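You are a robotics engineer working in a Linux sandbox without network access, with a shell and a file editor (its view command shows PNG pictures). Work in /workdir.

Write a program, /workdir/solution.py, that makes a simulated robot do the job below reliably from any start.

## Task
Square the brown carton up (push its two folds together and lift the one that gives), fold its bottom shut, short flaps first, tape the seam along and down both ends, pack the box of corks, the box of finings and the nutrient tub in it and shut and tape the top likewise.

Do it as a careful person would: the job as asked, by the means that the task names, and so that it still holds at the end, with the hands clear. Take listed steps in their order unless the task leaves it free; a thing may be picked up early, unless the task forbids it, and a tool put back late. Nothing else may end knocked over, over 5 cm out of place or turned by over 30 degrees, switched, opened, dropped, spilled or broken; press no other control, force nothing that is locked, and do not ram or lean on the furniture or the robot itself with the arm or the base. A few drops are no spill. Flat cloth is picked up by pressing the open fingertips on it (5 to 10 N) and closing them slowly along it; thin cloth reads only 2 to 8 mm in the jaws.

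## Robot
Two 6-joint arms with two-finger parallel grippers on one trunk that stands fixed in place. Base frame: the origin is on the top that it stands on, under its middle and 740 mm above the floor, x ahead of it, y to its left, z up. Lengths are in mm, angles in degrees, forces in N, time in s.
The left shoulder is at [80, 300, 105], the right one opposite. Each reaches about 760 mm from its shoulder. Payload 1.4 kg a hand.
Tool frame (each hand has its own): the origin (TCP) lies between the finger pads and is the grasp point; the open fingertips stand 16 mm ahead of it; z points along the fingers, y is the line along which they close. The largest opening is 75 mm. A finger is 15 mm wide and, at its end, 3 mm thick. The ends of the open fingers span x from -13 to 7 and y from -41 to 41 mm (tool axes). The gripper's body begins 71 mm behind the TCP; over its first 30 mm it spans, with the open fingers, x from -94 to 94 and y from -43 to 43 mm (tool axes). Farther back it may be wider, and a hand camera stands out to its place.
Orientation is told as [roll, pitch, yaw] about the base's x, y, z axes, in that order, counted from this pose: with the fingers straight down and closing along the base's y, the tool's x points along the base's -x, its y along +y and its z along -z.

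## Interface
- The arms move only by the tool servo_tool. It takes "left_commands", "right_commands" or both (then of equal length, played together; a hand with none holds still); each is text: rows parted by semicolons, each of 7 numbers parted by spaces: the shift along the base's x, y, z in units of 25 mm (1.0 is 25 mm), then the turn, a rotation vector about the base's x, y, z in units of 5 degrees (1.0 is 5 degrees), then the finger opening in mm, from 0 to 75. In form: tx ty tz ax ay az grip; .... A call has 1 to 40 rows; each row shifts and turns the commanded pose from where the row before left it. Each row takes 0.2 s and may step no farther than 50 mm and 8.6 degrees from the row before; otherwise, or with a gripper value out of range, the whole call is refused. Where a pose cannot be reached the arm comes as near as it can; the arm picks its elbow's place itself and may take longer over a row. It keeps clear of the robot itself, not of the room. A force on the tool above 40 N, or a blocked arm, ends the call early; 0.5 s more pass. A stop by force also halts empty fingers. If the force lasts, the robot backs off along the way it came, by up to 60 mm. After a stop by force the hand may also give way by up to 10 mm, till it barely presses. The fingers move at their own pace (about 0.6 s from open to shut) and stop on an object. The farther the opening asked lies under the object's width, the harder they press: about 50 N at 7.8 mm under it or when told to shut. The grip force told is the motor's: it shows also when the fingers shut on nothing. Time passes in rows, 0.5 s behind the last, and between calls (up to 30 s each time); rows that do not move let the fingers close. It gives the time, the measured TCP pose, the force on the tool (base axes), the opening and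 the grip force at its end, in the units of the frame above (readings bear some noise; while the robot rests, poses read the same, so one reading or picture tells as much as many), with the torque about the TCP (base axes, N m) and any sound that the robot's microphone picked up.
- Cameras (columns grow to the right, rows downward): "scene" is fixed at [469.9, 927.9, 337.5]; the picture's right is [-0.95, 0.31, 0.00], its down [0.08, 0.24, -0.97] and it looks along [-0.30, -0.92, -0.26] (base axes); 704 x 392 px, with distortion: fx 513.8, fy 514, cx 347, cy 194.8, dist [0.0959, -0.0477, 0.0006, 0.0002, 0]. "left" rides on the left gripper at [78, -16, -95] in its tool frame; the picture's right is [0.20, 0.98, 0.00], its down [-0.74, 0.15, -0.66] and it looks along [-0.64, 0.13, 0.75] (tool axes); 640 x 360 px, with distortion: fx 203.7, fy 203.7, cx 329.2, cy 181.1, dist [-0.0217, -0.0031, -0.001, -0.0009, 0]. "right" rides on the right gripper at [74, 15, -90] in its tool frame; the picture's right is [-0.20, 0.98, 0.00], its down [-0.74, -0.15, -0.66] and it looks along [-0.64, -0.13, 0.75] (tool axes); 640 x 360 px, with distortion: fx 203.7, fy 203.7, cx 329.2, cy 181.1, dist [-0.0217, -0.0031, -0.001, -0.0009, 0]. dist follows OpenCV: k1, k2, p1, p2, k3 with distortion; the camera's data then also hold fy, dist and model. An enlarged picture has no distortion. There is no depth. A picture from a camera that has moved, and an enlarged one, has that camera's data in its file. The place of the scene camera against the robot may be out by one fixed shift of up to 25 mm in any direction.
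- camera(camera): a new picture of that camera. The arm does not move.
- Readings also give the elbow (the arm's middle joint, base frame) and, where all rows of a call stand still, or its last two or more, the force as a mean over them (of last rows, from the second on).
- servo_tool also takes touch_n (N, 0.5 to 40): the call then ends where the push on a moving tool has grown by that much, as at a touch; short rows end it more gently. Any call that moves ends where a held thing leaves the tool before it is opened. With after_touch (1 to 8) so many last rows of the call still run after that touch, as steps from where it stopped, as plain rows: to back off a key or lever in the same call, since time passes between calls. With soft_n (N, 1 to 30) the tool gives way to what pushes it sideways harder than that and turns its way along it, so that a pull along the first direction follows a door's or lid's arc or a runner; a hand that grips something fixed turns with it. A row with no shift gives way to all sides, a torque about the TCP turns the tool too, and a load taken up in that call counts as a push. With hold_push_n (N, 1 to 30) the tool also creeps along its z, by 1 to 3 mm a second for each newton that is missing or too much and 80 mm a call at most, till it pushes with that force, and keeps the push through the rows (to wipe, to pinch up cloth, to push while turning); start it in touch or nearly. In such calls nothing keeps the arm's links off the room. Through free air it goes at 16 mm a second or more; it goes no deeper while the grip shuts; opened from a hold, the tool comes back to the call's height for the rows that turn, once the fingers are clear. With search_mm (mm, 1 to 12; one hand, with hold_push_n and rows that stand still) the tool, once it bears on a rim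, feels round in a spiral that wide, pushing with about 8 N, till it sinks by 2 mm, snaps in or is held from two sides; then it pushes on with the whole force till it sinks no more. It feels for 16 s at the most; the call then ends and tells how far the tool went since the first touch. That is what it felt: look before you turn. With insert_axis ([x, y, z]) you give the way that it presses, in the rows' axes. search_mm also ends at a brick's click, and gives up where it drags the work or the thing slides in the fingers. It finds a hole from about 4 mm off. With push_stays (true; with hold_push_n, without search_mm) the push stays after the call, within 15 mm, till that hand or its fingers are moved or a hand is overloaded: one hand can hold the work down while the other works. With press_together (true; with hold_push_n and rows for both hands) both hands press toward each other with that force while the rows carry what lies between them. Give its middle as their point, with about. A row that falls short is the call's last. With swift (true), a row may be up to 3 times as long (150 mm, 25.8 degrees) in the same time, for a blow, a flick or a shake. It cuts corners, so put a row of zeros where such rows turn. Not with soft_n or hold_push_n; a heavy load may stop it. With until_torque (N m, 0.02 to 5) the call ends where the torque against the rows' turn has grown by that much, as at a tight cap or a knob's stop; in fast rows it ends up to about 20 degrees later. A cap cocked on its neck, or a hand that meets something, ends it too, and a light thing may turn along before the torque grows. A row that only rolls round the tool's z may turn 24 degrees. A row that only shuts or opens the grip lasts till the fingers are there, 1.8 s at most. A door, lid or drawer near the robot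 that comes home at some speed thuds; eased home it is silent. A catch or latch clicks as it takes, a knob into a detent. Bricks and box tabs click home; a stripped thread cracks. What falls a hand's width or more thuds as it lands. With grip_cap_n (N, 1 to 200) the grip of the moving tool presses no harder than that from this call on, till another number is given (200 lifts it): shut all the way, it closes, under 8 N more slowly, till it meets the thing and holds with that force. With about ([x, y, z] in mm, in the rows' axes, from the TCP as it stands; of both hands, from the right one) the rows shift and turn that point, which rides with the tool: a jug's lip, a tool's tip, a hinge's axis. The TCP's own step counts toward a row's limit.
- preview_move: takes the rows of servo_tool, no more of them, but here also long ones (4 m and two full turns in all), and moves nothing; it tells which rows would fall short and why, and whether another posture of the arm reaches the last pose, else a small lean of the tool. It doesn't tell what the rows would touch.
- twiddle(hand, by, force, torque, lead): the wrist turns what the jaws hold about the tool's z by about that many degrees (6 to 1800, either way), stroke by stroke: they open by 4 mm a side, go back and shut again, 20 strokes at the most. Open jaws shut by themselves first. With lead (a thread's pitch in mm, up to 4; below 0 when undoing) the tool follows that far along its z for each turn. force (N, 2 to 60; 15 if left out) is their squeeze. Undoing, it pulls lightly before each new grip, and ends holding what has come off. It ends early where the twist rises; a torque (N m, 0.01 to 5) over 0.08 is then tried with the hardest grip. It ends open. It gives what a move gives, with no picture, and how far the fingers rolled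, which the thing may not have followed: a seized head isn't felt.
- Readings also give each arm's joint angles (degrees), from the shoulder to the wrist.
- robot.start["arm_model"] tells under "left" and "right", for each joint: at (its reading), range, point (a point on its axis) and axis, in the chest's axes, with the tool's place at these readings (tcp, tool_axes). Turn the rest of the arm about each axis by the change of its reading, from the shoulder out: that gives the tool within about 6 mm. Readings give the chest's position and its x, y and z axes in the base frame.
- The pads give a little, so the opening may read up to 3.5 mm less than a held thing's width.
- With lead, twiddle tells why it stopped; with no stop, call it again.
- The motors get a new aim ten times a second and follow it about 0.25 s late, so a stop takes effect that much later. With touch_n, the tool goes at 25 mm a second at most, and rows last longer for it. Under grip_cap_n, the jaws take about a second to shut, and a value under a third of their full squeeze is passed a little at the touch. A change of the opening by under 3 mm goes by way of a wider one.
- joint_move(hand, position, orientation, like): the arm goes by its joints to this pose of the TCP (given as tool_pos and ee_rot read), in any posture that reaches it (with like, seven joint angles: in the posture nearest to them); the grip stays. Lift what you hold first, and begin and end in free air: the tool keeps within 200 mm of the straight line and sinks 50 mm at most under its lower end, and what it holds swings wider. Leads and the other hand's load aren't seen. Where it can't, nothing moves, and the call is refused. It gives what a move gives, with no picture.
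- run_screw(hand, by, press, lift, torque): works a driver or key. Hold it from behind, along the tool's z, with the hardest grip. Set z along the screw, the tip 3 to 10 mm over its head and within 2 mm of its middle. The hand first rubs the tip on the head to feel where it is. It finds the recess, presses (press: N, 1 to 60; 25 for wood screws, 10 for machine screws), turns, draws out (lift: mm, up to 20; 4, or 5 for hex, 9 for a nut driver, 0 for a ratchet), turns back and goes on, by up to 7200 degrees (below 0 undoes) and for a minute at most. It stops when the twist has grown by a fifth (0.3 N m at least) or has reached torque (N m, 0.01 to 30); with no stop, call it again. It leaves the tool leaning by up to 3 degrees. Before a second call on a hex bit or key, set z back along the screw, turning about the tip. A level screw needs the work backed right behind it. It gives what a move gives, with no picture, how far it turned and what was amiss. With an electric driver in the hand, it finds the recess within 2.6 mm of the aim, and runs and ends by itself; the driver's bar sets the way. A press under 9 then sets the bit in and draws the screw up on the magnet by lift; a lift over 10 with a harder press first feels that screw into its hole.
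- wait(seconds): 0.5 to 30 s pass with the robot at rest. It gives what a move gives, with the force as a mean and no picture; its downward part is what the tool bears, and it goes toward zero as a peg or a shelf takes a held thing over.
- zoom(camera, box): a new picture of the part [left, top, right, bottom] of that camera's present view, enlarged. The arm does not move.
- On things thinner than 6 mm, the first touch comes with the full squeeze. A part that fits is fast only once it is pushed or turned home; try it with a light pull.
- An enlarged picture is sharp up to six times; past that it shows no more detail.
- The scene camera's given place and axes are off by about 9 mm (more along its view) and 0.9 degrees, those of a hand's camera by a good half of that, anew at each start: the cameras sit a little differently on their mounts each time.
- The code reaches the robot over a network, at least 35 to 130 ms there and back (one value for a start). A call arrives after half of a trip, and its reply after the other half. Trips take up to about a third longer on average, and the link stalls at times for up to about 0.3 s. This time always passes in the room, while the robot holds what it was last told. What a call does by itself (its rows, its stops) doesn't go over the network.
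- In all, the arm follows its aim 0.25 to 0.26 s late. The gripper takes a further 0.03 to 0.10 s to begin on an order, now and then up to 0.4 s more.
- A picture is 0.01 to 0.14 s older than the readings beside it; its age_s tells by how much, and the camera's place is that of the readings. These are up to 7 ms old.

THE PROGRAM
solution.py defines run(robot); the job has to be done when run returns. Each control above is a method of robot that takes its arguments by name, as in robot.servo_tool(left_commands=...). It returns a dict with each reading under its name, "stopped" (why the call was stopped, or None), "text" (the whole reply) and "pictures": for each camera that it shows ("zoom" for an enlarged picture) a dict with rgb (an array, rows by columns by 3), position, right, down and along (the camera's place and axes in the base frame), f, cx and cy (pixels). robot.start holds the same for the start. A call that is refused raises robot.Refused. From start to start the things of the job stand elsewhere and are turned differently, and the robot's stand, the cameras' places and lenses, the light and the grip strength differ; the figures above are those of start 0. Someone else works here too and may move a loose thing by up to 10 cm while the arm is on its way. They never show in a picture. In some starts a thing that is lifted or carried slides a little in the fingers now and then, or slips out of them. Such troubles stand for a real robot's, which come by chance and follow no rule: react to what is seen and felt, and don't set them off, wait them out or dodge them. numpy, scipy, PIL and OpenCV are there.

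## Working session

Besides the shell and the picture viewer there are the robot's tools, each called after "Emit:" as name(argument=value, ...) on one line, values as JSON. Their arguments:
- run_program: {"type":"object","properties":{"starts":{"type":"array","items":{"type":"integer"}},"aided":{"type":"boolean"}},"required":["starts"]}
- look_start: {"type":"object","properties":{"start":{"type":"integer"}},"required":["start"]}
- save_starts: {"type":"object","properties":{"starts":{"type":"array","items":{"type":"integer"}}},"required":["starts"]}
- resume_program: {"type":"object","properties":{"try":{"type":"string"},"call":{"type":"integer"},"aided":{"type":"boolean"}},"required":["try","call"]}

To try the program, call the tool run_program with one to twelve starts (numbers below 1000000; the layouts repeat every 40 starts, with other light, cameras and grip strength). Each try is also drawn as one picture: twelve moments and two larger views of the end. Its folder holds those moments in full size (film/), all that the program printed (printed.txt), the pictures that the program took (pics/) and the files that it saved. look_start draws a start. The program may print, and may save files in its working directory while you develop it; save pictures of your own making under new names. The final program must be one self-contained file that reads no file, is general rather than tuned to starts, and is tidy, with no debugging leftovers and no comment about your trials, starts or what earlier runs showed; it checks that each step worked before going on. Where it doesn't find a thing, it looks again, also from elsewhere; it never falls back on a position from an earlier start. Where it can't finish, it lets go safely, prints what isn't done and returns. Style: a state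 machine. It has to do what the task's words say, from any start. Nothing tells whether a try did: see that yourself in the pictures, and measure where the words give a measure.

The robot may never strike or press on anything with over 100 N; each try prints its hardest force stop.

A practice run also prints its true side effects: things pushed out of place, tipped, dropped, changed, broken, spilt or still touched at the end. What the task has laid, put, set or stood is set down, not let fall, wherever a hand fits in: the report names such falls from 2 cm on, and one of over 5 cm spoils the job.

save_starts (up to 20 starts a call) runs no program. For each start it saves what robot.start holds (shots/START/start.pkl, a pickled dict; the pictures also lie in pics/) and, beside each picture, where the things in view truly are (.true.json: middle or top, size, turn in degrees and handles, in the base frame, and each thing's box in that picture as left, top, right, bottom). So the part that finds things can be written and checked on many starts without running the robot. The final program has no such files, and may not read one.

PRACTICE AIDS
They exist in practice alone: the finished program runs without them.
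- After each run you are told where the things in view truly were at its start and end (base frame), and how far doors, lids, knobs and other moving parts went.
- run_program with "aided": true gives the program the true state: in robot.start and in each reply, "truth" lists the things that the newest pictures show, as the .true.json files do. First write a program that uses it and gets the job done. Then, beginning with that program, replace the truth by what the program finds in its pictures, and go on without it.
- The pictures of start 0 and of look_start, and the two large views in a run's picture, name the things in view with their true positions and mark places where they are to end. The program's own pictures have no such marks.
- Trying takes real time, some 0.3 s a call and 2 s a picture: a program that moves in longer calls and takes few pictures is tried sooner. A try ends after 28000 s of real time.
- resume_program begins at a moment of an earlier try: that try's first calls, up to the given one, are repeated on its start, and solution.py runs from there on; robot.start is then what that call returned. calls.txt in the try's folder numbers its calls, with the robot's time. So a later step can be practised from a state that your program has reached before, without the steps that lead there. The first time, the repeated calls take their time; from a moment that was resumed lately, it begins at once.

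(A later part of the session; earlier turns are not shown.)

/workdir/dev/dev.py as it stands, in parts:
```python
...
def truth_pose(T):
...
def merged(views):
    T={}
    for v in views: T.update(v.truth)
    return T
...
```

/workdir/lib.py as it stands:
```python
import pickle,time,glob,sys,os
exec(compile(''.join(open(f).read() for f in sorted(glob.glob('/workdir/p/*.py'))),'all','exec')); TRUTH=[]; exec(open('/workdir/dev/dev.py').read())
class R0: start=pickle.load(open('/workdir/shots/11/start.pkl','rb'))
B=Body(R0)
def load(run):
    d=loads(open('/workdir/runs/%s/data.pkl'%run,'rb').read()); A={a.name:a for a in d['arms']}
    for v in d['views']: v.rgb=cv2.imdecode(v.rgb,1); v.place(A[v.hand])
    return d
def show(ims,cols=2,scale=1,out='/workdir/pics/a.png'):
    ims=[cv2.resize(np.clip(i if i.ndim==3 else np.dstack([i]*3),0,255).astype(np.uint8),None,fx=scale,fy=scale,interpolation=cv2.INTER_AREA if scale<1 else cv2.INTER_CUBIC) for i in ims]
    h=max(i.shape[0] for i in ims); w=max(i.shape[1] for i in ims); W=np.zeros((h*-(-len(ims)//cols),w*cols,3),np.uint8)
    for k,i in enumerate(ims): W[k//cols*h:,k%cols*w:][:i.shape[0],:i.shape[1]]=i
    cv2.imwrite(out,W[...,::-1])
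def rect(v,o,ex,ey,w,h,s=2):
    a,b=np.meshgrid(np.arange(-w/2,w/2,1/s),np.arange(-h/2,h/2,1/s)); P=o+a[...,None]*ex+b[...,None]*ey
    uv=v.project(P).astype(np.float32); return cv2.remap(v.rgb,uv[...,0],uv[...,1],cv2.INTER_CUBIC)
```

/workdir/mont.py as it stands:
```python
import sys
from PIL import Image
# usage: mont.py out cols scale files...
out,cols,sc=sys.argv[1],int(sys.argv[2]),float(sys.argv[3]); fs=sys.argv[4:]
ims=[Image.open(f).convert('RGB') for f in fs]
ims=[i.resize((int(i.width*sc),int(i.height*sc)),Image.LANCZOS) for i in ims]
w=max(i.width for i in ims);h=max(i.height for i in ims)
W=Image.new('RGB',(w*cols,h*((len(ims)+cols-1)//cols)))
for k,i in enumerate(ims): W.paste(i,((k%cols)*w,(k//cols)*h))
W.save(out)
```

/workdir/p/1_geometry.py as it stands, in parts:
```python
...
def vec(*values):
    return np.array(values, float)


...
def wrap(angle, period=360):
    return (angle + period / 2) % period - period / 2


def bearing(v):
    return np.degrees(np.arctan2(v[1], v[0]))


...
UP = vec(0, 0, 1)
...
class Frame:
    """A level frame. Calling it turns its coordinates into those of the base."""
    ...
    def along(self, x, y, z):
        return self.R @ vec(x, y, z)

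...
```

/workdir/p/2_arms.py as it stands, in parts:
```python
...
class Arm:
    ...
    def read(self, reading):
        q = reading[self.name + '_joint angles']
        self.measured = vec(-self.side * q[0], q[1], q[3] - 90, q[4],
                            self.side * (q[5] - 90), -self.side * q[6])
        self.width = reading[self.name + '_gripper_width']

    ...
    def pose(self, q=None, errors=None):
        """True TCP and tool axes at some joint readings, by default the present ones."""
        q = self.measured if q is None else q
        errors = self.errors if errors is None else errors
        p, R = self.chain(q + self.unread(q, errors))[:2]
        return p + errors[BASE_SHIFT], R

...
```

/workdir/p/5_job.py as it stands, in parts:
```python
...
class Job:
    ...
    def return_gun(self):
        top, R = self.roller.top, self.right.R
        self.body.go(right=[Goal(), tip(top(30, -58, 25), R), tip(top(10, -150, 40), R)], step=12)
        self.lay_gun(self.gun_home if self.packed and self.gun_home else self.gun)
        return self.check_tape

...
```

Emit:
run_program(starts=[42,84,125,172,214,256,307,356], aided=true)

```text
start 42: the program ran to its end; ended at 166 s after 125 calls; force stops 0; side effects: parcel nutrient is still touched; picture: runs/057_start42/film.png
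truly, at the start (base frame, mm): box of corks middle [189.0, -103.0, 37.0], turned -40.0 degrees; brown carton inside top [400.0, 173.0, 91.0], turned 89.0 degrees; box of finings middle [342.0, -148.0, 40.0], turned -92.0 degrees; nutrient tub middle [310.0, -45.0, 44.0], turned 88.0 degrees; brown carton back wall middle [356.0, 323.0, 23.0], turned to 178.0 degrees (shut 90.0, open 0.0); brown carton back bottom flap middle [445.0, 322.0, 23.0], turned to 0.0 degrees (shut 90.0, open 0.0); brown carton right bottom flap middle [442.0, 357.0, 16.0], turned to -0.0 degrees (shut 90.0, open 0.0); brown carton right wall middle [357.0, 358.0, 16.0], turned to 2.0 degrees (shut 90.0, open 0.0); packing board middle [336.0, 248.0, 6.0], turned 89.0 degrees; brown carton back top flap middle [267.0, 324.0, 23.0], turned to 0.0 degrees (shut 90.0, open 0.0); brown carton front bottom flap middle [444.0, 172.0, 14.0], turned to 0.0 degrees (shut 90.0, open 0.0); brown carton left bottom flap middle [440.0, 137.0, 20.0], turned to 0.0 degrees (shut 90.0, open 0.0); brown carton left wall middle [355.0, 138.0, 20.0], turned to 2.0 degrees (shut 90.0, open 0.0); brown carton left top flap middle [270.0, 139.0, 20.0], turned to 0.0 degrees (shut 90.0, open 0.0); red tape gun middle [335.0, 561.0, 41.0], turned -176.0 degrees
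truly, at the end (base frame, mm): brown carton middle [355.0, 173.0, 14.0], turned 89.0 degrees; box of corks middle [229.0, -319.0, 25.0], turned 179.0 degrees; brown carton inside top [400.0, 173.0, 91.0], turned 89.0 degrees; box of finings middle [333.0, -319.0, 28.0], turned 180.0 degrees; nutrient tub middle [303.0, -36.0, 51.0], turned 83.0 degrees; red tape gun middle [335.0, 561.0, 41.0], turned -176.0 degrees; brown carton left top flap middle [270.0, 139.0, 20.0], turned to 0.0 degrees (shut 90.0, open 0.0); brown carton left wall middle [355.0, 138.0, 20.0], turned to 2.0 degrees (shut 90.0, open 0.0); brown carton front top flap middle [266.0, 174.0, 14.0], turned to 0.0 degrees (shut 90.0, open 0.0); brown carton left bottom flap middle [440.0, 137.0, 20.0], turned to 0.0 degrees (shut 90.0, open 0.0); brown carton right top flap middle [272.0, 359.0, 16.0], turned to -0.0 degrees (shut 90.0, open 0.0); brown carton right wall middle [357.0, 358.0, 16.0], turned to 2.0 degrees (shut 90.0, open 0.0); brown carton back top flap middle [267.0, 324.0, 23.0], turned to 0.0 degrees (shut 90.0, open 0.0); brown carton front bottom flap middle [444.0, 172.0, 14.0], turned to 0.0 degrees (shut 90.0, open 0.0); brown carton back wall middle [356.0, 323.0, 23.0], turned to 178.0 degrees (shut 90.0, open 0.0); brown carton right bottom flap middle [442.0, 357.0, 16.0], turned to -0.0 degrees (shut 90.0, open 0.0)
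truly, parts that move: brown carton back wall turns from 90 (shut) to 0 (open) degrees: 178 at the start, 178 to 178 on the way, 178 at the end; brown carton back bottom flap turns from 90 (shut) to 0 (open) degrees: 0 at the start, 0 to 0 on the way, 0 at the end; brown carton right bottom flap turns from 90 (shut) to 0 (open) degrees: -0 at the start, -0 to -0 on the way, -0 at the end; brown carton right wall turns from 90 (shut) to 0 (open) degrees: 2 at the start, 2 to 2 on the way, 2 at the end; brown carton back top flap turns from 90 (shut) to 0 (open) degrees: 0 at the start, 0 to 0 on the way, 0 at the end; brown carton front bottom flap turns from 90 (shut) to 0 (open) degrees: 0 at the start, 0 to 0 on the way, 0 at the end; brown carton left bottom flap turns from 90 (shut) to 0 (open) degrees: 0 at the start, 0 to 0 on the way, 0 at the end; brown carton left wall turns from 90 (shut) to 0 (open) degrees: 2 at the start, 2 to 2 on the way, 2 at the end
FAILED in make_room the nutrient tub is not in the fingers

start 84: the program ran to its end; ended at 998 s after 522 calls; force stops 0; side effects: none; picture: runs/057_start84/film.png
truly, at the start (base frame, mm): brown carton middle [351.0, 89.0, 14.0], turned 88.0 degrees; box of corks middle [195.0, -210.0, 37.0], turned -132.0 degrees; brown carton inside top [396.0, 87.0, 91.0], turned 88.0 degrees; box of finings middle [321.0, -211.0, 40.0], turned -127.0 degrees; nutrient tub middle [272.0, -82.0, 44.0], turned 13.0 degrees; brown carton right bottom flap middle [444.0, 270.0, 16.0], turned to -0.0 degrees (shut 90.0, open 0.0); brown carton back wall middle [357.0, 239.0, 23.0], turned to 178.0 degrees (shut 90.0, open 0.0); brown carton back bottom flap middle [446.0, 235.0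, 23.0], turned to 0.0 degrees (shut 90.0, open 0.0); brown carton back top flap middle [269.0, 243.0, 23.0], turned to 0.0 degrees (shut 90.0, open 0.0); packing board middle [334.0, 165.0, 6.0], turned 88.0 degrees; red tape gun middle [344.0, 478.0, 41.0], turned -177.0 degrees; brown carton front bottom flap middle [440.0, 85.0, 14.0], turned to 0.0 degrees (shut 90.0, open 0.0); brown carton left wall middle [350.0, 54.0, 20.0], turned to 2.0 degrees (shut 90.0, open 0.0); brown carton left bottom flap middle [435.0, 50.0, 20.0], turned to 0.0 degrees (shut 90.0, open 0.0); brown carton left top flap middle [265.0, 58.0, 20.0], turned to 0.0 degrees (shut 90.0, open 0.0)
truly, at the end (base frame, mm): carton leaflet middle [-204.0, 178.0, 233.0], turned 90.0 degrees; brown carton back wall middle [329.0, -16.0, 64.0], turned to 92.0 degrees (shut 90.0, open 0.0); brown carton back top flap middle [321.0, 21.0, 115.0], turned to 90.3 degrees (shut 90.0, open 0.0); brown carton front top flap middle [301.0, 96.0, 115.0], turned to 90.2 degrees (shut 90.0, open 0.0); brown carton right top flap middle [383.0, 72.0, 111.0], turned to 90.0 degrees (shut 90.0, open 0.0); brown carton right wall middle [420.0, 81.0, 64.0], turned to 88.0 degrees (shut 90.0, open 0.0)
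truly, parts that move: brown carton right bottom flap turns from 90 (shut) to 0 (open) degrees: -0 at the start, -0 to 145.7 on the way, 89.7 at the end; brown carton back wall turns from 90 (shut) to 0 (open) degrees: 178 at the start, 45 to 178 on the way, 92 at the end; brown carton back bottom flap turns from 90 (shut) to 0 (open) degrees: 0 at the start, -1.8 to 90.3 on the way, 90 at the end; brown carton back top flap turns from 90 (shut) to 0 (open) degrees: 0 at the start, -0.7 to 90.3 on the way, 90.3 at the end; brown carton front bottom flap turns from 90 (shut) to 0 (open) degrees: 0 at the start, -1.4 to 90.3 on the way, 90 at the end; brown carton left wall turns from 90 (shut) to 0 (open) degrees: 2 at the start, 2 to 135 on the way, 88 at the end; brown carton left bottom flap turns from 90 (shut) to 0 (open) degrees: 0 at the start, 0 to 148.3 on the way, 89.7 at the end; brown carton left top flap turns from 90 (shut) to 0 (open) degrees: 0 at the start, 0 to 116.7 on the way, 90 at the end

start 125: the program ran to its end; ended at 1008 s after 522 calls; force stops 0; side effects: none; picture: runs/057_start125/film.png
truly, at the start (base frame, mm): brown carton middle [342.0, 143.0, 14.0], turned 89.0 degrees; box of corks middle [136.0, -65.0, 33.0], turned 75.0 degrees; brown carton inside top [387.0, 143.0, 91.0], turned 89.0 degrees; box of finings middle [345.0, -98.0, 40.0], turned -74.0 degrees; nutrient tub middle [465.0, -60.0, 44.0], turned 5.0 degrees; brown carton back bottom flap middle [433.0, 292.0, 23.0], turned to 0.0 degrees (shut 90.0, open 0.0); brown carton back wall middle [344.0, 293.0, 23.0], turned to 178.0 degrees (shut 90.0, open 0.0); brown carton right bottom flap middle [430.0, 327.0, 16.0], turned to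 -0.0 degrees (shut 90.0, open 0.0); brown carton right wall middle [345.0, 328.0, 16.0], turned to 2.0 degrees (shut 90.0, open 0.0); packing board middle [323.0, 219.0, 6.0], turned 89.0 degrees; brown carton back top flap middle [255.0, 294.0, 23.0], turned to 0.0 degrees (shut 90.0, open 0.0); brown carton right top flap middle [260.0, 329.0, 16.0], turned to -0.0 degrees (shut 90.0, open 0.0); brown carton front bottom flap middle [431.0, 142.0, 14.0], turned to 0.0 degrees (shut 90.0, open 0.0); brown carton left bottom flap middle [427.0, 107.0, 20.0], turned to 0.0 degrees (shut 90.0, open 0.0); brown carton left wall middle [342.0, 108.0, 20.0], turned to 2.0 degrees (shut 90.0, open 0.0); brown carton left top flap middle [257.0, 109.0, 20.0], turned to 0.0 degrees (shut 90.0, open 0.0)
truly, at the end (base frame, mm): brown carton middle [289.0, 130.0, 64.0], turned 13.0 degrees; carton leaflet middle [-204.0, 159.0, 233.0], turned 90.0 degrees; brown carton back wall middle [328.0, -18.0, 64.0], turned to 92.2 degrees (shut 90.0, open 0.0); brown carton back top flap middle [320.0, 19.0, 115.0], turned to 90.3 degrees (shut 90.0, open 0.0); brown carton front top flap middle [297.0, 93.0, 115.0], turned to 90.2 degrees (shut 90.0, open 0.0); brown carton right top flap middle [381.0, 71.0, 111.0], turned to 90.1 degrees (shut 90.0, open 0.0); brown carton front bottom flap middle [297.0, 93.0, 14.0], turned to 90.0 degrees (shut 90.0, open 0.0); brown carton right wall middle [418.0, 81.0, 64.0], turned to 87.8 degrees (shut 90.0, open 0.0); packing board middle [323.0, 219.0, 6.0], turned 89.0 degrees
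truly, parts that move: brown carton back bottom flap turns from 90 (shut) to 0 (open) degrees: 0 at the start, -1.5 to 90.3 on the way, 90 at the end; brown carton back wall turns from 90 (shut) to 0 (open) degrees: 178 at the start, 45 to 178 on the way, 92.2 at the end; brown carton right bottom flap turns from 90 (shut) to 0 (open) degrees: -0 at the start, -0 to 148.4 on the way, 89.7 at the end; brown carton right wall turns from 90 (shut) to 0 (open) degrees: 2 at the start, 2 to 135 on the way, 87.8 at the end; brown carton back top flap turns from 90 (shut) to 0 (open) degrees: 0 at the start, -0.6 to 90.3 on the way, 90.3 at the end; brown carton right top flap turns from 90 (shut) to 0 (open) degrees: -0 at the start, -0 to 151 on the way, 90.1 at the end; brown carton front bottom flap turns from 90 (shut) to 0 (open) degrees: 0 at the start, -1.5 to 90.3 on the way, 90 at the end; brown carton left bottom flap turns from 90 (shut) to 0 (open) degrees: 0 at the start, 0 to 148.3 on the way, 89.7 at the end

start 172: the program ran to its end; ended at 167 s after 126 calls; force stops 0; side effects: nutrient tub was let fall 4 cm into its place; picture: runs/057_start172/film.png
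truly, at the start (base frame, mm): brown carton middle [355.0, 131.0, 14.0], turned 92.0 degrees; box of corks middle [228.0, -151.0, 37.0], turned 61.0 degrees; brown carton inside top [400.0, 132.0, 91.0], turned 92.0 degrees; box of finings middle [461.0, -101.0, 40.0], turned 75.0 degrees; nutrient tub middle [460.0, -21.0, 44.0], turned -88.0 degrees; brown carton back bottom flap middle [440.0, 283.0, 23.0], turned to 0.0 degrees (shut 90.0, open 0.0); brown carton back wall middle [351.0, 280.0, 23.0], turned to 178.0 degrees (shut 90.0, open 0.0); brown carton right bottom flap middle [435.0, 318.0, 16.0], turned to -0.0 degrees (shut 90.0, open 0.0); packing board middle [333.0, 205.0, 6.0], turned 92.0 degrees; brown carton back top flap middle [262.0, 278.0, 23.0], turned to 0.0 degrees (shut 90.0, open 0.0); brown carton front bottom flap middle [444.0, 133.0, 14.0], turned to 0.0 degrees (shut 90.0, open 0.0); brown carton left bottom flap middle [441.0, 98.0, 20.0], turned to 0.0 degrees (shut 90.0, open 0.0); brown carton left wall middle [356.0, 95.0, 20.0], turned to 2.0 degrees (shut 90.0, open 0.0); brown carton front top flap middle [267.0, 128.0, 14.0], turned to 0.0 degrees (shut 90.0, open 0.0); red tape gun middle [320.0, 518.0, 41.0], turned -173.0 degrees; brown carton left top flap middle [272.0, 93.0, 20.0], turned to 0.0 degrees (shut 90.0, open 0.0)
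truly, at the end (base frame, mm): brown carton middle [355.0, 131.0, 14.0], turned 92.0 degrees; box of corks middle [232.0, -317.0, 25.0], turned 1.0 degrees; brown carton inside top [400.0, 132.0, 91.0], turned 92.0 degrees; box of finings middle [338.0, -322.0, 28.0], turned -1.0 degrees; nutrient tub middle [449.0, -10.0, 44.0], turned -84.0 degrees; red tape gun middle [320.0, 518.0, 41.0], turned -173.0 degrees; brown carton left bottom flap middle [441.0, 98.0, 20.0], turned to 0.0 degrees (shut 90.0, open 0.0); brown carton left wall middle [356.0, 95.0, 20.0], turned to 2.0 degrees (shut 90.0, open 0.0); brown carton front bottom flap middle [444.0, 133.0, 14.0], turned to 0.0 degrees (shut 90.0, open 0.0); brown carton left top flap middle [272.0, 93.0, 20.0], turned to 0.0 degrees (shut 90.0, open 0.0); brown carton right wall middle [350.0, 316.0, 16.0], turned to 2.0 degrees (shut 90.0, open 0.0); brown carton front top flap middle [267.0, 128.0, 14.0], turned to 0.0 degrees (shut 90.0, open 0.0); brown carton back top flap middle [262.0, 278.0, 23.0], turned to 0.0 degrees (shut 90.0, open 0.0); brown carton back wall middle [351.0, 280.0, 23.0], turned to 178.0 degrees (shut 90.0, open 0.0); packing board middle [333.0, 205.0, 6.0], turned 92.0 degrees; brown carton right bottom flap middle [435.0, 318.0, 16.0], turned to -0.0 degrees (shut 90.0, open 0.0)
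truly, parts that move: brown carton back bottom flap turns from 90 (shut) to 0 (open) degrees: 0 at the start, 0 to 0 on the way, 0 at the end; brown carton back wall turns from 90 (shut) to 0 (open) degrees: 178 at the start, 178 to 178 on the way, 178 at the end; brown carton right bottom flap turns from 90 (shut) to 0 (open) degrees: -0 at the start, -0 to -0 on the way, -0 at the end; brown carton back top flap turns from 90 (shut) to 0 (open) degrees: 0 at the start, 0 to 0 on the way, 0 at the end; brown carton front bottom flap turns from 90 (shut) to 0 (open) degrees: 0 at the start, 0 to 0 on the way, 0 at the end; brown carton left bottom flap turns from 90 (shut) to 0 (open) degrees: 0 at the start, 0 to 0 on the way, 0 at the end; brown carton left wall turns from 90 (shut) to 0 (open) degrees: 2 at the start, 2 to 2 on the way, 2 at the end; brown carton front top flap turns from 90 (shut) to 0 (open) degrees: 0 at the start, 0 to 0 on the way, 0 at the end
FAILED in make_room a move ended early (stopped in row 6 (right hand): the held thing left the tool; the commanded pose is now the measured one)

start 214: the program ran to its end; ended at 287 s after 182 calls; force stops 0; side effects: none; picture: runs/057_start214/film.png
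truly, at the start (base frame, mm): brown carton middle [353.0, 67.0, 14.0], turned -173.0 degrees; box of corks middle [239.0, -222.0, 37.0], turned 116.0 degrees; brown carton inside top [348.0, 111.0, 91.0], turned -173.0 degrees; box of finings middle [517.0, -118.0, 28.0], turned 90.0 degrees; nutrient tub middle [343.0, -174.0, 44.0], turned -165.0 degrees; brown carton left bottom flap middle [377.0, 156.0, 20.0], turned to 0.0 degrees (shut 90.0, open 0.0); brown carton front bottom flap middle [342.0, 155.0, 14.0], turned to 0.0 degrees (shut 90.0, open 0.0); packing board middle [323.0, 162.0, 6.0], turned 91.0 degrees; red tape gun middle [312.0, 475.0, 41.0], turned -174.0 degrees; brown carton left wall middle [388.0, 71.0, 20.0], turned to 2.0 degrees (shut 90.0, open 0.0); brown carton back bottom flap middle [193.0, 135.0, 23.0], turned to 0.0 degrees (shut 90.0, open 0.0); brown carton front top flap middle [365.0, -21.0, 14.0], turned to 0.0 degrees (shut 90.0, open 0.0); brown carton left top flap middle [399.0, -13.0, 20.0], turned to 0.0 degrees (shut 90.0, open 0.0); brown carton right bottom flap middle [159.0, 127.0, 16.0], turned to -0.0 degrees (shut 90.0, open 0.0); brown carton back top flap middle [216.0, -41.0, 23.0], turned to 0.0 degrees (shut 90.0, open 0.0); brown carton back wall middle [205.0, 47.0, 23.0], turned to 178.0 degrees (shut 90.0, open 0.0)
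truly, at the end (base frame, mm): brown carton middle [331.0, -34.0, 14.0], turned 117.0 degrees; box of corks middle [242.0, -321.0, 25.0], turned -178.0 degrees; brown carton inside top [371.0, -14.0, 91.0], turned 117.0 degrees; box of finings middle [343.0, -324.0, 28.0], turned -179.0 degrees; nutrient tub middle [435.0, -328.0, 32.0], turned 179.0 degrees; brown carton right wall middle [248.0, 132.0, 16.0], turned to 2.0 degrees (shut 90.0, open 0.0); brown carton left wall middle [347.0, -66.0, 20.0], turned to 2.0 degrees (shut 90.0, open 0.0); brown carton left top flap middle [271.0, -103.0, 20.0], turned to 0.4 degrees (shut 90.0, open 0.0); brown carton right bottom flap middle [324.0, 169.0, 16.0], turned to -0.1 degrees (shut 90.0, open 0.0); brown carton back wall middle [264.0, 100.0, 23.0], turned to 178.0 degrees (shut 90.0, open 0.0); brown carton right top flap middle [172.0, 93.0, 16.0], turned to -0.0 degrees (shut 90.0, open 0.0); brown carton left bottom flap middle [423.0, -28.0, 20.0], turned to 0.0 degrees (shut 90.0, open 0.0); packing board middle [323.0, 162.0, 6.0], turned 91.0 degrees; brown carton back bottom flap middle [343.0, 140.0, 23.0], turned to 0.5 degrees (shut 90.0, open 0.0); brown carton back top flap middle [184.0, 60.0, 23.0], turned to 0.4 degrees (shut 90.0, open 0.0); brown carton front top flap middle [251.0, -74.0, 14.0], turned to -0.0 degrees (shut 90.0, open 0.0)
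truly, parts that move: brown carton left bottom flap turns from 90 (shut) to 0 (open) degrees: 0 at the start, 0 to 0 on the way, 0 at the end; brown carton front bottom flap turns from 90 (shut) to 0 (open) degrees: 0 at the start, 0 to 0.1 on the way, 0.1 at the end; brown carton left wall turns from 90 (shut) to 0 (open) degrees: 2 at the start, 2 to 2 on the way, 2 at the end; brown carton back bottom flap turns from 90 (shut) to 0 (open) degrees: 0 at the start, 0 to 0.6 on the way, 0.5 at the end; brown carton front top flap turns from 90 (shut) to 0 (open) degrees: 0 at the start, -0.1 to 0.1 on the way, -0 at the end; brown carton left top flap turns from 90 (shut) to 0 (open) degrees: 0 at the start, 0 to 0.5 on the way, 0.4 at the end; brown carton right bottom flap turns from 90 (shut) to 0 (open) degrees: -0 at the start, -0.2 to -0 on the way, -0.1 at the end; brown carton back top flap turns from 90 (shut) to 0 (open) degrees: 0 at the start, 0 to 0.6 on the way, 0.4 at the end
FAILED in square_up a move ended early (out of reach)

start 256: the program ran to its end; ended at 916 s after 468 calls; force stops 0; side effects: parcel back top is still touched; parcel front top is still touched; parcel gun is still touched; picture: runs/057_start256/film.png
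truly, at the start (base frame, mm): box of corks middle [188.0, -179.0, 37.0], turned -32.0 degrees; brown carton inside top [388.0, 200.0, 91.0], turned 166.0 degrees; box of finings middle [315.0, -173.0, 40.0], turned 98.0 degrees; nutrient tub middle [478.0, -104.0, 44.0], turned -39.0 degrees; brown carton front bottom flap middle [399.0, 243.0, 14.0], turned to 0.0 degrees (shut 90.0, open 0.0); brown carton left bottom flap middle [432.0, 231.0, 20.0], turned to 0.0 degrees (shut 90.0, open 0.0); brown carton back bottom flap middle [253.0, 278.0, 23.0], turned to 0.0 degrees (shut 90.0, open 0.0); brown carton left wall middle [412.0, 148.0, 20.0], turned to 2.0 degrees (shut 90.0, open 0.0); packing board middle [337.0, 151.0, 6.0], turned 88.0 degrees; red tape gun middle [346.0, 463.0, 41.0], turned -177.0 degrees; brown carton right bottom flap middle [218.0, 283.0, 16.0], turned to -0.0 degrees (shut 90.0, open 0.0); brown carton back wall middle [232.0, 192.0, 23.0], turned to 178.0 degrees (shut 90.0, open 0.0); brown carton left top flap middle [392.0, 66.0, 20.0], turned to 0.0 degrees (shut 90.0, open 0.0); brown carton front top flap middle [357.0, 70.0, 14.0], turned to 0.0 degrees (shut 90.0, open 0.0); brown carton back top flap middle [211.0, 106.0, 23.0], turned to 0.0 degrees (shut 90.0, open 0.0)
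truly, at the end (base frame, mm): brown carton middle [296.0, 120.0, 64.0], turned 10.0 degrees; brown carton right top flap middle [384.0, 57.0, 111.0], turned to 90.0 degrees (shut 90.0, open 0.0); brown carton back top flap middle [321.0, 7.0, 115.0], turned to 90.0 degrees (shut 90.0, open 0.0); brown carton front top flap middle [302.0, 82.0, 115.0], turned to 90.3 degrees (shut 90.0, open 0.0); red tape gun middle [196.0, 32.0, 278.0], turned -141.0 degrees; brown carton right wall middle [422.0, 65.0, 64.0], turned to 88.0 degrees (shut 90.0, open 0.0); brown carton back wall middle [328.0, -30.0, 64.0], turned to 92.0 degrees (shut 90.0, open 0.0); brown carton left top flap middle [239.0, 33.0, 111.0], turned to 90.0 degrees (shut 90.0, open 0.0); brown carton front bottom flap middle [302.0, 82.0, 14.0], turned to 90.0 degrees (shut 90.0, open 0.0); packing board middle [337.0, 151.0, 6.0], turned 88.0 degrees; brown carton left wall middle [202.0, 25.0, 64.0], turned to 88.0 degrees (shut 90.0, open 0.0); carton leaflet middle [-200.0, 72.0, 233.0], turned 91.0 degrees
truly, parts that move: brown carton front bottom flap turns from 90 (shut) to 0 (open) degrees: 0 at the start, -0.1 to 90.3 on the way, 90 at the end; brown carton left bottom flap turns from 90 (shut) to 0 (open) degrees: 0 at the start, 0 to 148.8 on the way, 89.7 at the end; brown carton back bottom flap turns from 90 (shut) to 0 (open) degrees: 0 at the start, -1.8 to 90.3 on the way, 90 at the end; brown carton left wall turns from 90 (shut) to 0 (open) degrees: 2 at the start, 2 to 135 on the way, 88 at the end; brown carton right bottom flap turns from 90 (shut) to 0 (open) degrees: -0 at the start, -0.1 to 148.2 on the way, 89.7 at the end; brown carton back wall turns from 90 (shut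) to 0 (open) degrees: 178 at the start, 45 to 178 on the way, 92 at the end; brown carton left top flap turns from 90 (shut) to 0 (open) degrees: 0 at the start, 0 to 119.9 on the way, 90 at the end; brown carton front top flap turns from 90 (shut) to 0 (open) degrees: 0 at the start, 0 to 90.3 on the way, 90.3 at the end
FAILED in tape_near_end the roller of the tape gun is stuck

start 307: the program ran to its end; ended at 1059 s after 551 calls; force stops 0; side effects: none; picture: runs/057_start307/film.png
truly, at the start (base frame, mm): box of corks middle [175.0, -182.0, 37.0], turned -99.0 degrees; brown carton inside top [346.0, -45.0, 91.0], turned 74.0 degrees; box of finings middle [264.0, -317.0, 40.0], turned 128.0 degrees; nutrient tub middle [433.0, -301.0, 44.0], turned 147.0 degrees; red tape gun middle [330.0, 347.0, 41.0], turned -176.0 degrees; brown carton right wall middle [356.0, 146.0, 16.0], turned to 2.0 degrees (shut 90.0, open 0.0); brown carton right top flap middle [274.0, 169.0, 16.0], turned to -0.0 degrees (shut 90.0, open 0.0); brown carton right bottom flap middle [437.0, 122.0, 16.0], turned to -0.0 degrees (shut 90.0, open 0.0); brown carton back wall middle [346.0, 112.0, 23.0], turned to 178.0 degrees (shut 90.0, open 0.0); brown carton back top flap middle [260.0, 137.0, 23.0], turned to 0.0 degrees (shut 90.0, open 0.0); brown carton back bottom flap middle [431.0, 87.0, 23.0], turned to 0.0 degrees (shut 90.0, open 0.0); brown carton left bottom flap middle [375.0, -90.0, 20.0], turned to 0.0 degrees (shut 90.0, open 0.0); brown carton front bottom flap middle [389.0, -57.0, 14.0], turned to 0.0 degrees (shut 90.0, open 0.0); brown carton left wall middle [294.0, -66.0, 20.0], turned to 2.0 degrees (shut 90.0,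 open 0.0); packing board middle [329.0, 35.0, 6.0], turned 89.0 degrees; brown carton left top flap middle [212.0, -42.0, 20.0], turned to 0.0 degrees (shut 90.0, open 0.0)
truly, at the end (base frame, mm): brown carton middle [282.0, 123.0, 64.0], turned 17.0 degrees; carton leaflet middle [-186.0, 26.0, 233.0], turned 92.0 degrees; brown carton back wall middle [331.0, -23.0, 64.0], turned to 91.7 degrees (shut 90.0, open 0.0); brown carton left top flap middle [235.0, 29.0, 111.0], turned to 90.0 degrees (shut 90.0, open 0.0); brown carton back top flap middle [320.0, 14.0, 115.0], turned to 90.3 degrees (shut 90.0, open 0.0); brown carton left wall middle [199.0, 17.0, 64.0], turned to 88.3 degrees (shut 90.0, open 0.0); brown carton front top flap middle [293.0, 86.0, 115.0], turned to 90.2 degrees (shut 90.0, open 0.0); brown carton right top flap middle [377.0, 71.0, 111.0], turned to 90.0 degrees (shut 90.0, open 0.0); packing board middle [329.0, 35.0, 6.0], turned 89.0 degrees; brown carton right wall middle [413.0, 83.0, 64.0], turned to 88.3 degrees (shut 90.0, open 0.0)
truly, parts that move: brown carton right wall turns from 90 (shut) to 0 (open) degrees: 2 at the start, 2 to 135 on the way, 88.3 at the end; brown carton right top flap turns from 90 (shut) to 0 (open) degrees: -0 at the start, -0 to 148.8 on the way, 90 at the end; brown carton right bottom flap turns from 90 (shut) to 0 (open) degrees: -0 at the start, -0 to 149.1 on the way, 89.7 at the end; brown carton back wall turns from 90 (shut) to 0 (open) degrees: 178 at the start, 45 to 178 on the way, 91.7 at the end; brown carton back top flap turns from 90 (shut) to 0 (open) degrees: 0 at the start, -0.4 to 90.3 on the way, 90.3 at the end; brown carton back bottom flap turns from 90 (shut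) to 0 (open) degrees: 0 at the start, -1.4 to 90.3 on the way, 90 at the end; brown carton left bottom flap turns from 90 (shut) to 0 (open) degrees: 0 at the start, 0 to 148.3 on the way, 89.7 at the end; brown carton front bottom flap turns from 90 (shut) to 0 (open) degrees: 0 at the start, -0.3 to 90.3 on the way, 90 at the end

start 356: the program ran to its end; ended at 1006 s after 511 calls; force stops 0; side effects: none; picture: runs/057_start356/film.png
truly, at the start (base frame, mm): brown carton middle [394.0, -49.0, 14.0], turned 87.0 degrees; box of corks middle [170.0, -238.0, 37.0], turned 160.0 degrees; brown carton inside top [439.0, -51.0, 91.0], turned 87.0 degrees; box of finings middle [406.0, -373.0, 40.0], turned -115.0 degrees; nutrient tub middle [222.0, -404.0, 44.0], turned -22.0 degrees; red tape gun middle [341.0, 300.0, 41.0], turned -178.0 degrees; brown carton right wall middle [404.0, 136.0, 16.0], turned to 2.0 degrees (shut 90.0, open 0.0); brown carton right top flap middle [319.0, 140.0, 16.0], turned to -0.0 degrees (shut 90.0, open 0.0); brown carton right bottom flap middle [488.0, 132.0, 16.0], turned to -0.0 degrees (shut 90.0, open 0.0); brown carton back wall middle [402.0, 101.0, 23.0], turned to 178.0 degrees (shut 90.0, open 0.0); brown carton back top flap middle [313.0, 106.0, 23.0], turned to 0.0 degrees (shut 90.0, open 0.0); brown carton left wall middle [393.0, -84.0, 20.0], turned to 2.0 degrees (shut 90.0, open 0.0); brown carton back bottom flap middle [490.0, 97.0, 23.0], turned to 0.0 degrees (shut 90.0, open 0.0); brown carton left bottom flap middle [477.0, -88.0, 20.0], turned to 0.0 degrees (shut 90.0, open 0.0); brown carton left top flap middle [308.0, -79.0, 20.0], turned to 0.0 degrees (shut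 90.0, open 0.0); brown carton front bottom flap middle [483.0, -53.0, 14.0], turned to 0.0 degrees (shut 90.0, open 0.0)
truly, at the end (base frame, mm): carton leaflet middle [-181.0, 26.0, 233.0], turned 89.0 degrees; brown carton back wall middle [331.0, -21.0, 64.0], turned to 92.1 degrees (shut 90.0, open 0.0); brown carton left top flap middle [240.0, 39.0, 111.0], turned to 90.0 degrees (shut 90.0, open 0.0); brown carton back top flap middle [323.0, 16.0, 115.0], turned to 90.3 degrees (shut 90.0, open 0.0); brown carton left wall middle [203.0, 29.0, 64.0], turned to 87.9 degrees (shut 90.0, open 0.0); brown carton front top flap middle [301.0, 91.0, 115.0], turned to 90.2 degrees (shut 90.0, open 0.0); packing board middle [328.0, -13.0, 6.0], turned 87.0 degrees; brown carton right top flap middle [384.0, 68.0, 111.0], turned to 90.0 degrees (shut 90.0, open 0.0); brown carton right wall middle [421.0, 78.0, 64.0], turned to 87.9 degrees (shut 90.0, open 0.0)
truly, parts that move: brown carton right wall turns from 90 (shut) to 0 (open) degrees: 2 at the start, 2 to 135 on the way, 87.9 at the end; brown carton right top flap turns from 90 (shut) to 0 (open) degrees: -0 at the start, -0 to 148.8 on the way, 90 at the end; brown carton right bottom flap turns from 90 (shut) to 0 (open) degrees: -0 at the start, -0 to 146 on the way, 89.7 at the end; brown carton back wall turns from 90 (shut) to 0 (open) degrees: 178 at the start, 45 to 178 on the way, 92.1 at the end; brown carton back top flap turns from 90 (shut) to 0 (open) degrees: 0 at the start, -0.5 to 90.3 on the way, 90.3 at the end; brown carton left wall turns from 90 (shut) to 0 (open) degrees: 2 at the start, 2 to 135 on the way, 87.9 at the end; brown carton back bottom flap turns from 90 (shut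) to 0 (open) degrees: 0 at the start, -1.7 to 90.3 on the way, 90 at the end; brown carton left bottom flap turns from 90 (shut) to 0 (open) degrees: 0 at the start, 0 to 148.6 on the way, 89.7 at the end
```

```bash
cd /workdir; for s in 42 172 214 256; do echo $s; tail -n 8 runs/057_start$s/log.txt | sed -E 's/[a-z]{2}=[0-9-]+ //g' | cut -c1-260; done; python3 mont.py pics/a.png 3 0.8 runs/057_start84/poster*.jpg
```

```text
42
  117 make_room:911 R(343 -320 35) e(-3 2 -1) r(1 0 -1) w35.7 | C(355 173 14) y0  
  118 make_room:912 R(346 -320 34) e(0 2 -2) r(1 0 -1) w51.7 | C(355 173 14) y0  
  119 make_room:914 R(349 -320 105) e(3 2 -1) r(1 0 -1) w51.7 | C(355 173 14) y0  
== 119 make_room t=158 real 168
  120 pick:849 R(306 -38 127) e(-5 7 -2) r(1 1 0) w74.7 | C(355 173 14) y0  
  123 pick:858 R(312 -51 64) e(2 -6 5) r(-1 -1 -1) w70.9 | C(355 173 14) y0  
  124 pick:860 R(306 -44 61) e(-4 1 2) r(1 1 -1) w59.5 | C(355 173 14) y0  
TROUBLE! the nutrient tub is not in the fingers
172
  119 make_room:914 R(354 -325 108) e(3 -3 2) r(-1 -1 -1) w51.7 | C(355 131 14) y1  
== 119 make_room t=155 real 172
  120 pick:849 R(461 -17 126) e(-2 1 -3) r(-1 0 0) w74.9 | C(355 131 14) y1  
  123 pick:858 R(461 -18 52) e(-2 1 -7) r(-1 0 0) w74.9 | C(355 131 14) y1  
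  124 pick:860 R(461 -19 51) e(-2 1 -9) r(-1 0 0) w49.4 | C(355 131 14) y1  
   >> stopped in row 6 (right hand): the held thing left the tool; the commanded pose is now the measured one
  125 pick:867 R(464 -18 151) e(0 0 0) r(0 0 0) w30.4 | C(355 131 14) y1  
TROUBLE! a move ended early (stopped in row 6 (right hand): the held thing left the tool; the commanded pose is now the measured one)
214
  170 inspect:786 R(220 -95 255) e(0 -2 -1) r(0 -1 0) w75.1 | C(331 -34 14) y26  
  174 inspect:786 L(341 186 219) e(0 1 0) r(0 0 0) w75.1 | C(331 -34 14) y26  
  175 inspect:786 R(346 -165 225) e(1 -2 -3) r(0 0 0) w75.1 | C(331 -34 14) y26  
== 178 square_up t=271 real 278
  179 square_up:1014 R(388 -155 61) e(-2 -2 -3) r(0 1 0) w0.0 | C(331 -34 14) y26  
   >> left hand out of reach, approached as far as the arm can: row 5 (row 5: the arm would meet the robot's body; short by 11.0 mm and 2.0 degrees)
  181 square_up:1015 L(211 214 70) e(0 0 0) r(0 0 0) w59.9 | C(331 -34 14) y26  
TROUBLE! a move ended early (out of reach)
256
  461 tape_near_end:1162 L(200 25 135) e(1 2 2) r(0 -2 -1) w21.8 | C(312 45 64) y10  
  462 tape_near_end:1163 L(211 23 139) e(1 -2 8) r(-1 -2 -1) w21.8 | C(312 45 64) y10  
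  463 tape_near_end:1163 L(218 23 139) e(7 -4 11) r(-1 -3 -1) w21.8 | C(312 45 64) y10  
  464 tape_near_end:1163 L(219 24 139) e(10 -5 15) r(-2 -4 -1) w21.8 | C(312 45 64) y10  
  465 tape_near_end:1163 L(218 23 139) e(13 -7 19) r(-2 -5 -1) w21.8 | C(312 45 64) y10  
  466 tape_near_end:1163 L(217 24 139) e(15 -9 23) r(-3 -6 -1) w21.8 | C(312 45 64) y10 rip 
  467 tape_near_end:1163 L(217 24 139) e(17 -10 27) r(-3 -7 -1) w21.8 | C(312 45 64) y10  
TROUBLE! the roller of the tape gun is stuck
```

View /workdir/pics/a.png

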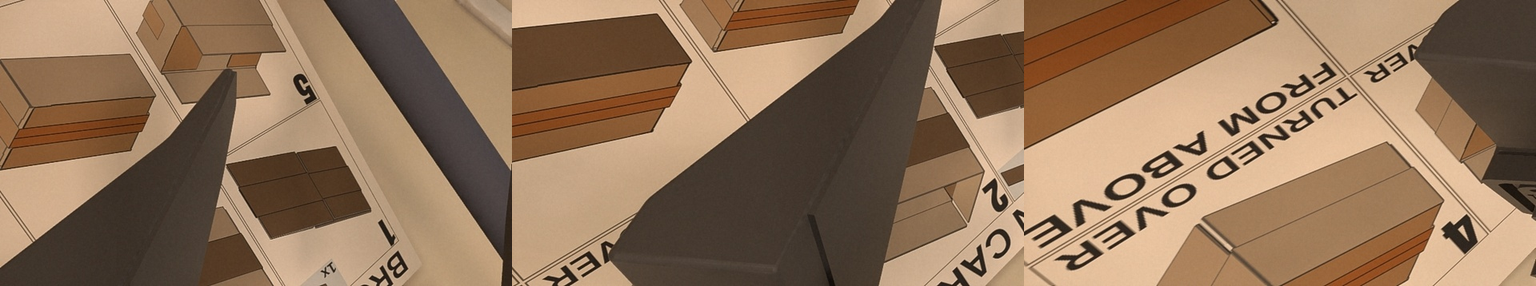

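```bash
cd /workdir && cat >> lib.py <<'E'
def groups(d):
    G=[]
    for v in d['views']:
        if G and G[-1][-1].state==v.state and v.n-G[-1][-1].n<=4: G[-1].append(v)
        else: G.append([v])
    return G
def true_frame(vs,yaw=10):
    p,R,a,c=truth_pose(merged(vs)); return Frame((*c[:2],189 if c[2]>100 else 114.8),yaw+wrap(bearing(R[:,1])-yaw,180))
log=lambda *a:0
E
cat > ends.py <<'E'
exec(open('/workdir/lib.py').read())
o=[]
for r in sorted(sum([glob.glob('/workdir/runs/'+a) for a in sys.argv[1:]],[])):
    r=r.split('/')[-1]
    for g in groups(load(r)):
        if g[0].state!='check_tape' or len(g)<4: continue
        F=true_frame(g) if g[0].truth else g[0].found
        im=np.hstack([rect(g[3],F(-114,0,-50),UP,F.along(0,-1,0),110,100,1.3)*1.8,rect(g[0],F(0,0,3),F.along(1,0,0),F.along(0,-1,0),230,100,1.3)*1.1,rect(g[2],F(114,0,-50),-UP,F.along(0,-1,0),110,100,1.3)*1.5])
        im=np.clip(im,0,255).astype(np.uint8); cv2.putText(im,r[9:],(150,14),0,.5,(0,0,0)); im[:2]=0; im[:,:3]=0; o.append(im)
show(o,2)
E
python3 ends.py '057_start84' '057_start125' '057_start307' 057_start356 057_start256; for s in 84 125 307 356; do echo $s; grep -E "tape_(near|far)_end:" runs/057_start$s/log.txt | grep -E "rip|snap" | sed -E 's/ *([0-9]+) tape_(.)[^L]*L\([0-9]+ [0-9]+ ([0-9]+)\).* y-?[0-9]+ /\2\3:/' | tr '\n' ' '; echo; done
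```

```text
84
n147:rip  n163:rip  n175:rip  f180:rip  f170:rip  f154:rip  f134:snap  n76:rip, snap, rip  n88:rip  n101:rip  f106:rip  f96:rip  f79:rip  f64:snap, rip  f54:rip  f52:snap  
125
n163:rip  f179:rip  f167:rip  f151:rip  f126:snap  n85:rip  n107:rip  f107:rip  f92:rip  f77:rip  f66:snap, rip  f50:rip  f60:snap  
307
n146:rip  n160:rip  n174:rip  f180:rip  f166:rip  f144:rip  f126:snap  n73:rip, snap, rip  n86:rip  n101:rip  f106:rip  f91:rip  f67:rip  f54:snap, rip  f157:snap  
356
n145:rip  n159:rip  f186:rip  f168:rip  f150:rip  f125:snap  n75:rip, snap, rip  n90:rip  n103:rip  f107:rip  f92:rip  f66:rip  f53:snap, rip  f154:snap  Traceback (most recent call last):
  File "/workdir/ends.py", line 10, in <module>
    show(o,2)
    ~~~~^^^^^
  File "<string>", line 11, in show
ValueError: max() iterable argument is empty
```

View /workdir/pics/a.png

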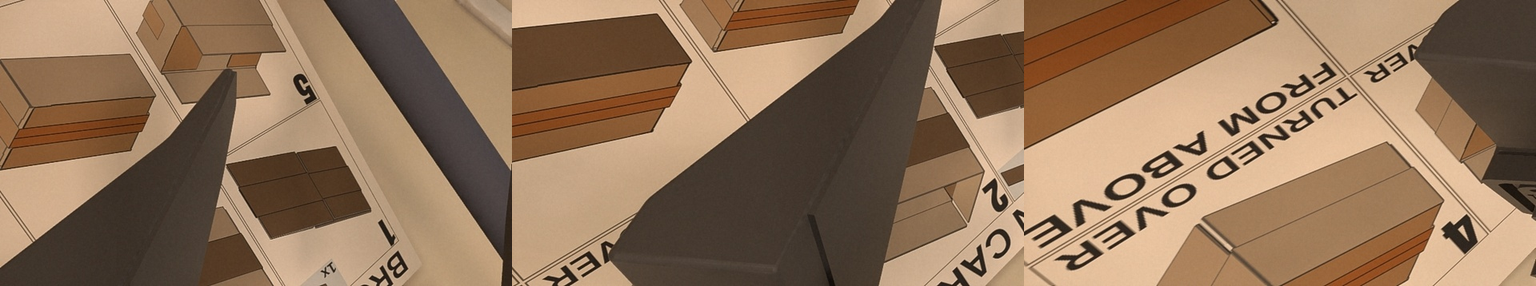

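```bash
cd /workdir && sed -i 's/v.n-G\[-1\]\[-1\].n<=4/v.n-G[-1][-1].n<=(7 if v.state[:5] in ("check","surve") else 3)/' lib.py && python3 ends.py '057_start84' '057_start125' '057_start307' 057_start356 057_start256
```

```text
(no output)
```

View /workdir/pics/a.png

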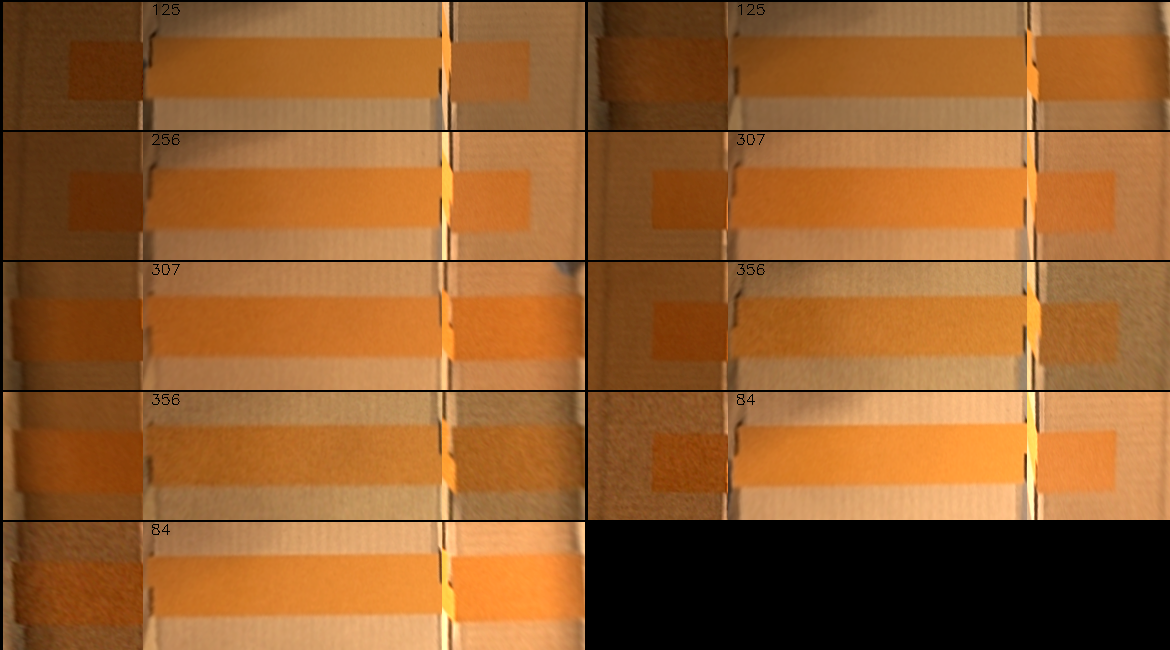

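```bash
cd /workdir
python3 - <<'E'
exec(open('lib.py').read())
d=load('057_start256'); V=[v for v in d['views'] if v.state in('take_gun','tape_near_end')]
print([(v.n,v.state,v.opening) for v in V]); a=[x for x in d['arms'] if x.name=='left'][0]
S=[v for v in V if v.opening<30]
for v in S:
    p,R=a.pose(v.q); t=v.truth['red tape gun']; print(v.n,(vec(*t['centre'])-p)@R,t.get('tilt'))
show([V[2].rgb]+[v.rgb for v in S],3,.8)
E
grep -E "tape_near_end:" runs/057_start125/log.txt | head -11 | tail -6 | sed -E 's/[a-z]{2}=[0-9-]+ //g'
```

```text
[(260, 'take_gun', 74.9), (263, 'take_gun', 74.9), (266, 'take_gun', 74.9), (270, 'take_gun', 21.8), (275, 'tape_near_end', 21.8), (435, 'take_gun', 74.2), (438, 'take_gun', 74.2), (441, 'take_gun', 74.2), (445, 'take_gun', 21.8), (451, 'tape_near_end', 21.8)]
270 [ 41.9 -17.6  -7.6] 3
275 [ 44.1 -21.8 -10. ] 89
445 [ 41.9 -17.4  -7. ] 3
451 [ 49.7 -19.5  -6.9] 93
  277 tape_near_end:1156 L(201 34 137) e(-2 -1 0) r(0 0 -1) w21.8 F(3 1 0) f(-6 0 -8) | C(324 56 138) y10  
  278 tape_near_end:1158 L(212 31 143) e(8 -4 7) r(-1 -3 -1) w21.8 F(6 1 0) f(-7 -1 -6) | C(329 52 138) y12  
  279 tape_near_end:1158 L(212 34 147) e(8 -4 2) r(-1 -2 -1) w21.8 F(6 1 0) f(-7 -3 -7) | C(330 52 138) y12  
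  280 tape_near_end:1158 L(212 37 163) e(9 -2 3) r(-1 -2 0) w21.8 F(6 1 0) f(-6 -1 -8) | C(331 52 138) y12 rip 
  281 tape_near_end:1158 L(213 37 176) e(9 -1 2) r(0 -1 1) w21.8 F(6 1 0) f(-6 1 -9) | C(331 53 138) y12  
  282 tape_near_end:1159 L(209 36 177) e(5 -1 -1) r(0 -1 1) w21.8 F(2 0 0) f(-2 1 -8) | C(331 53 138) y12  
```

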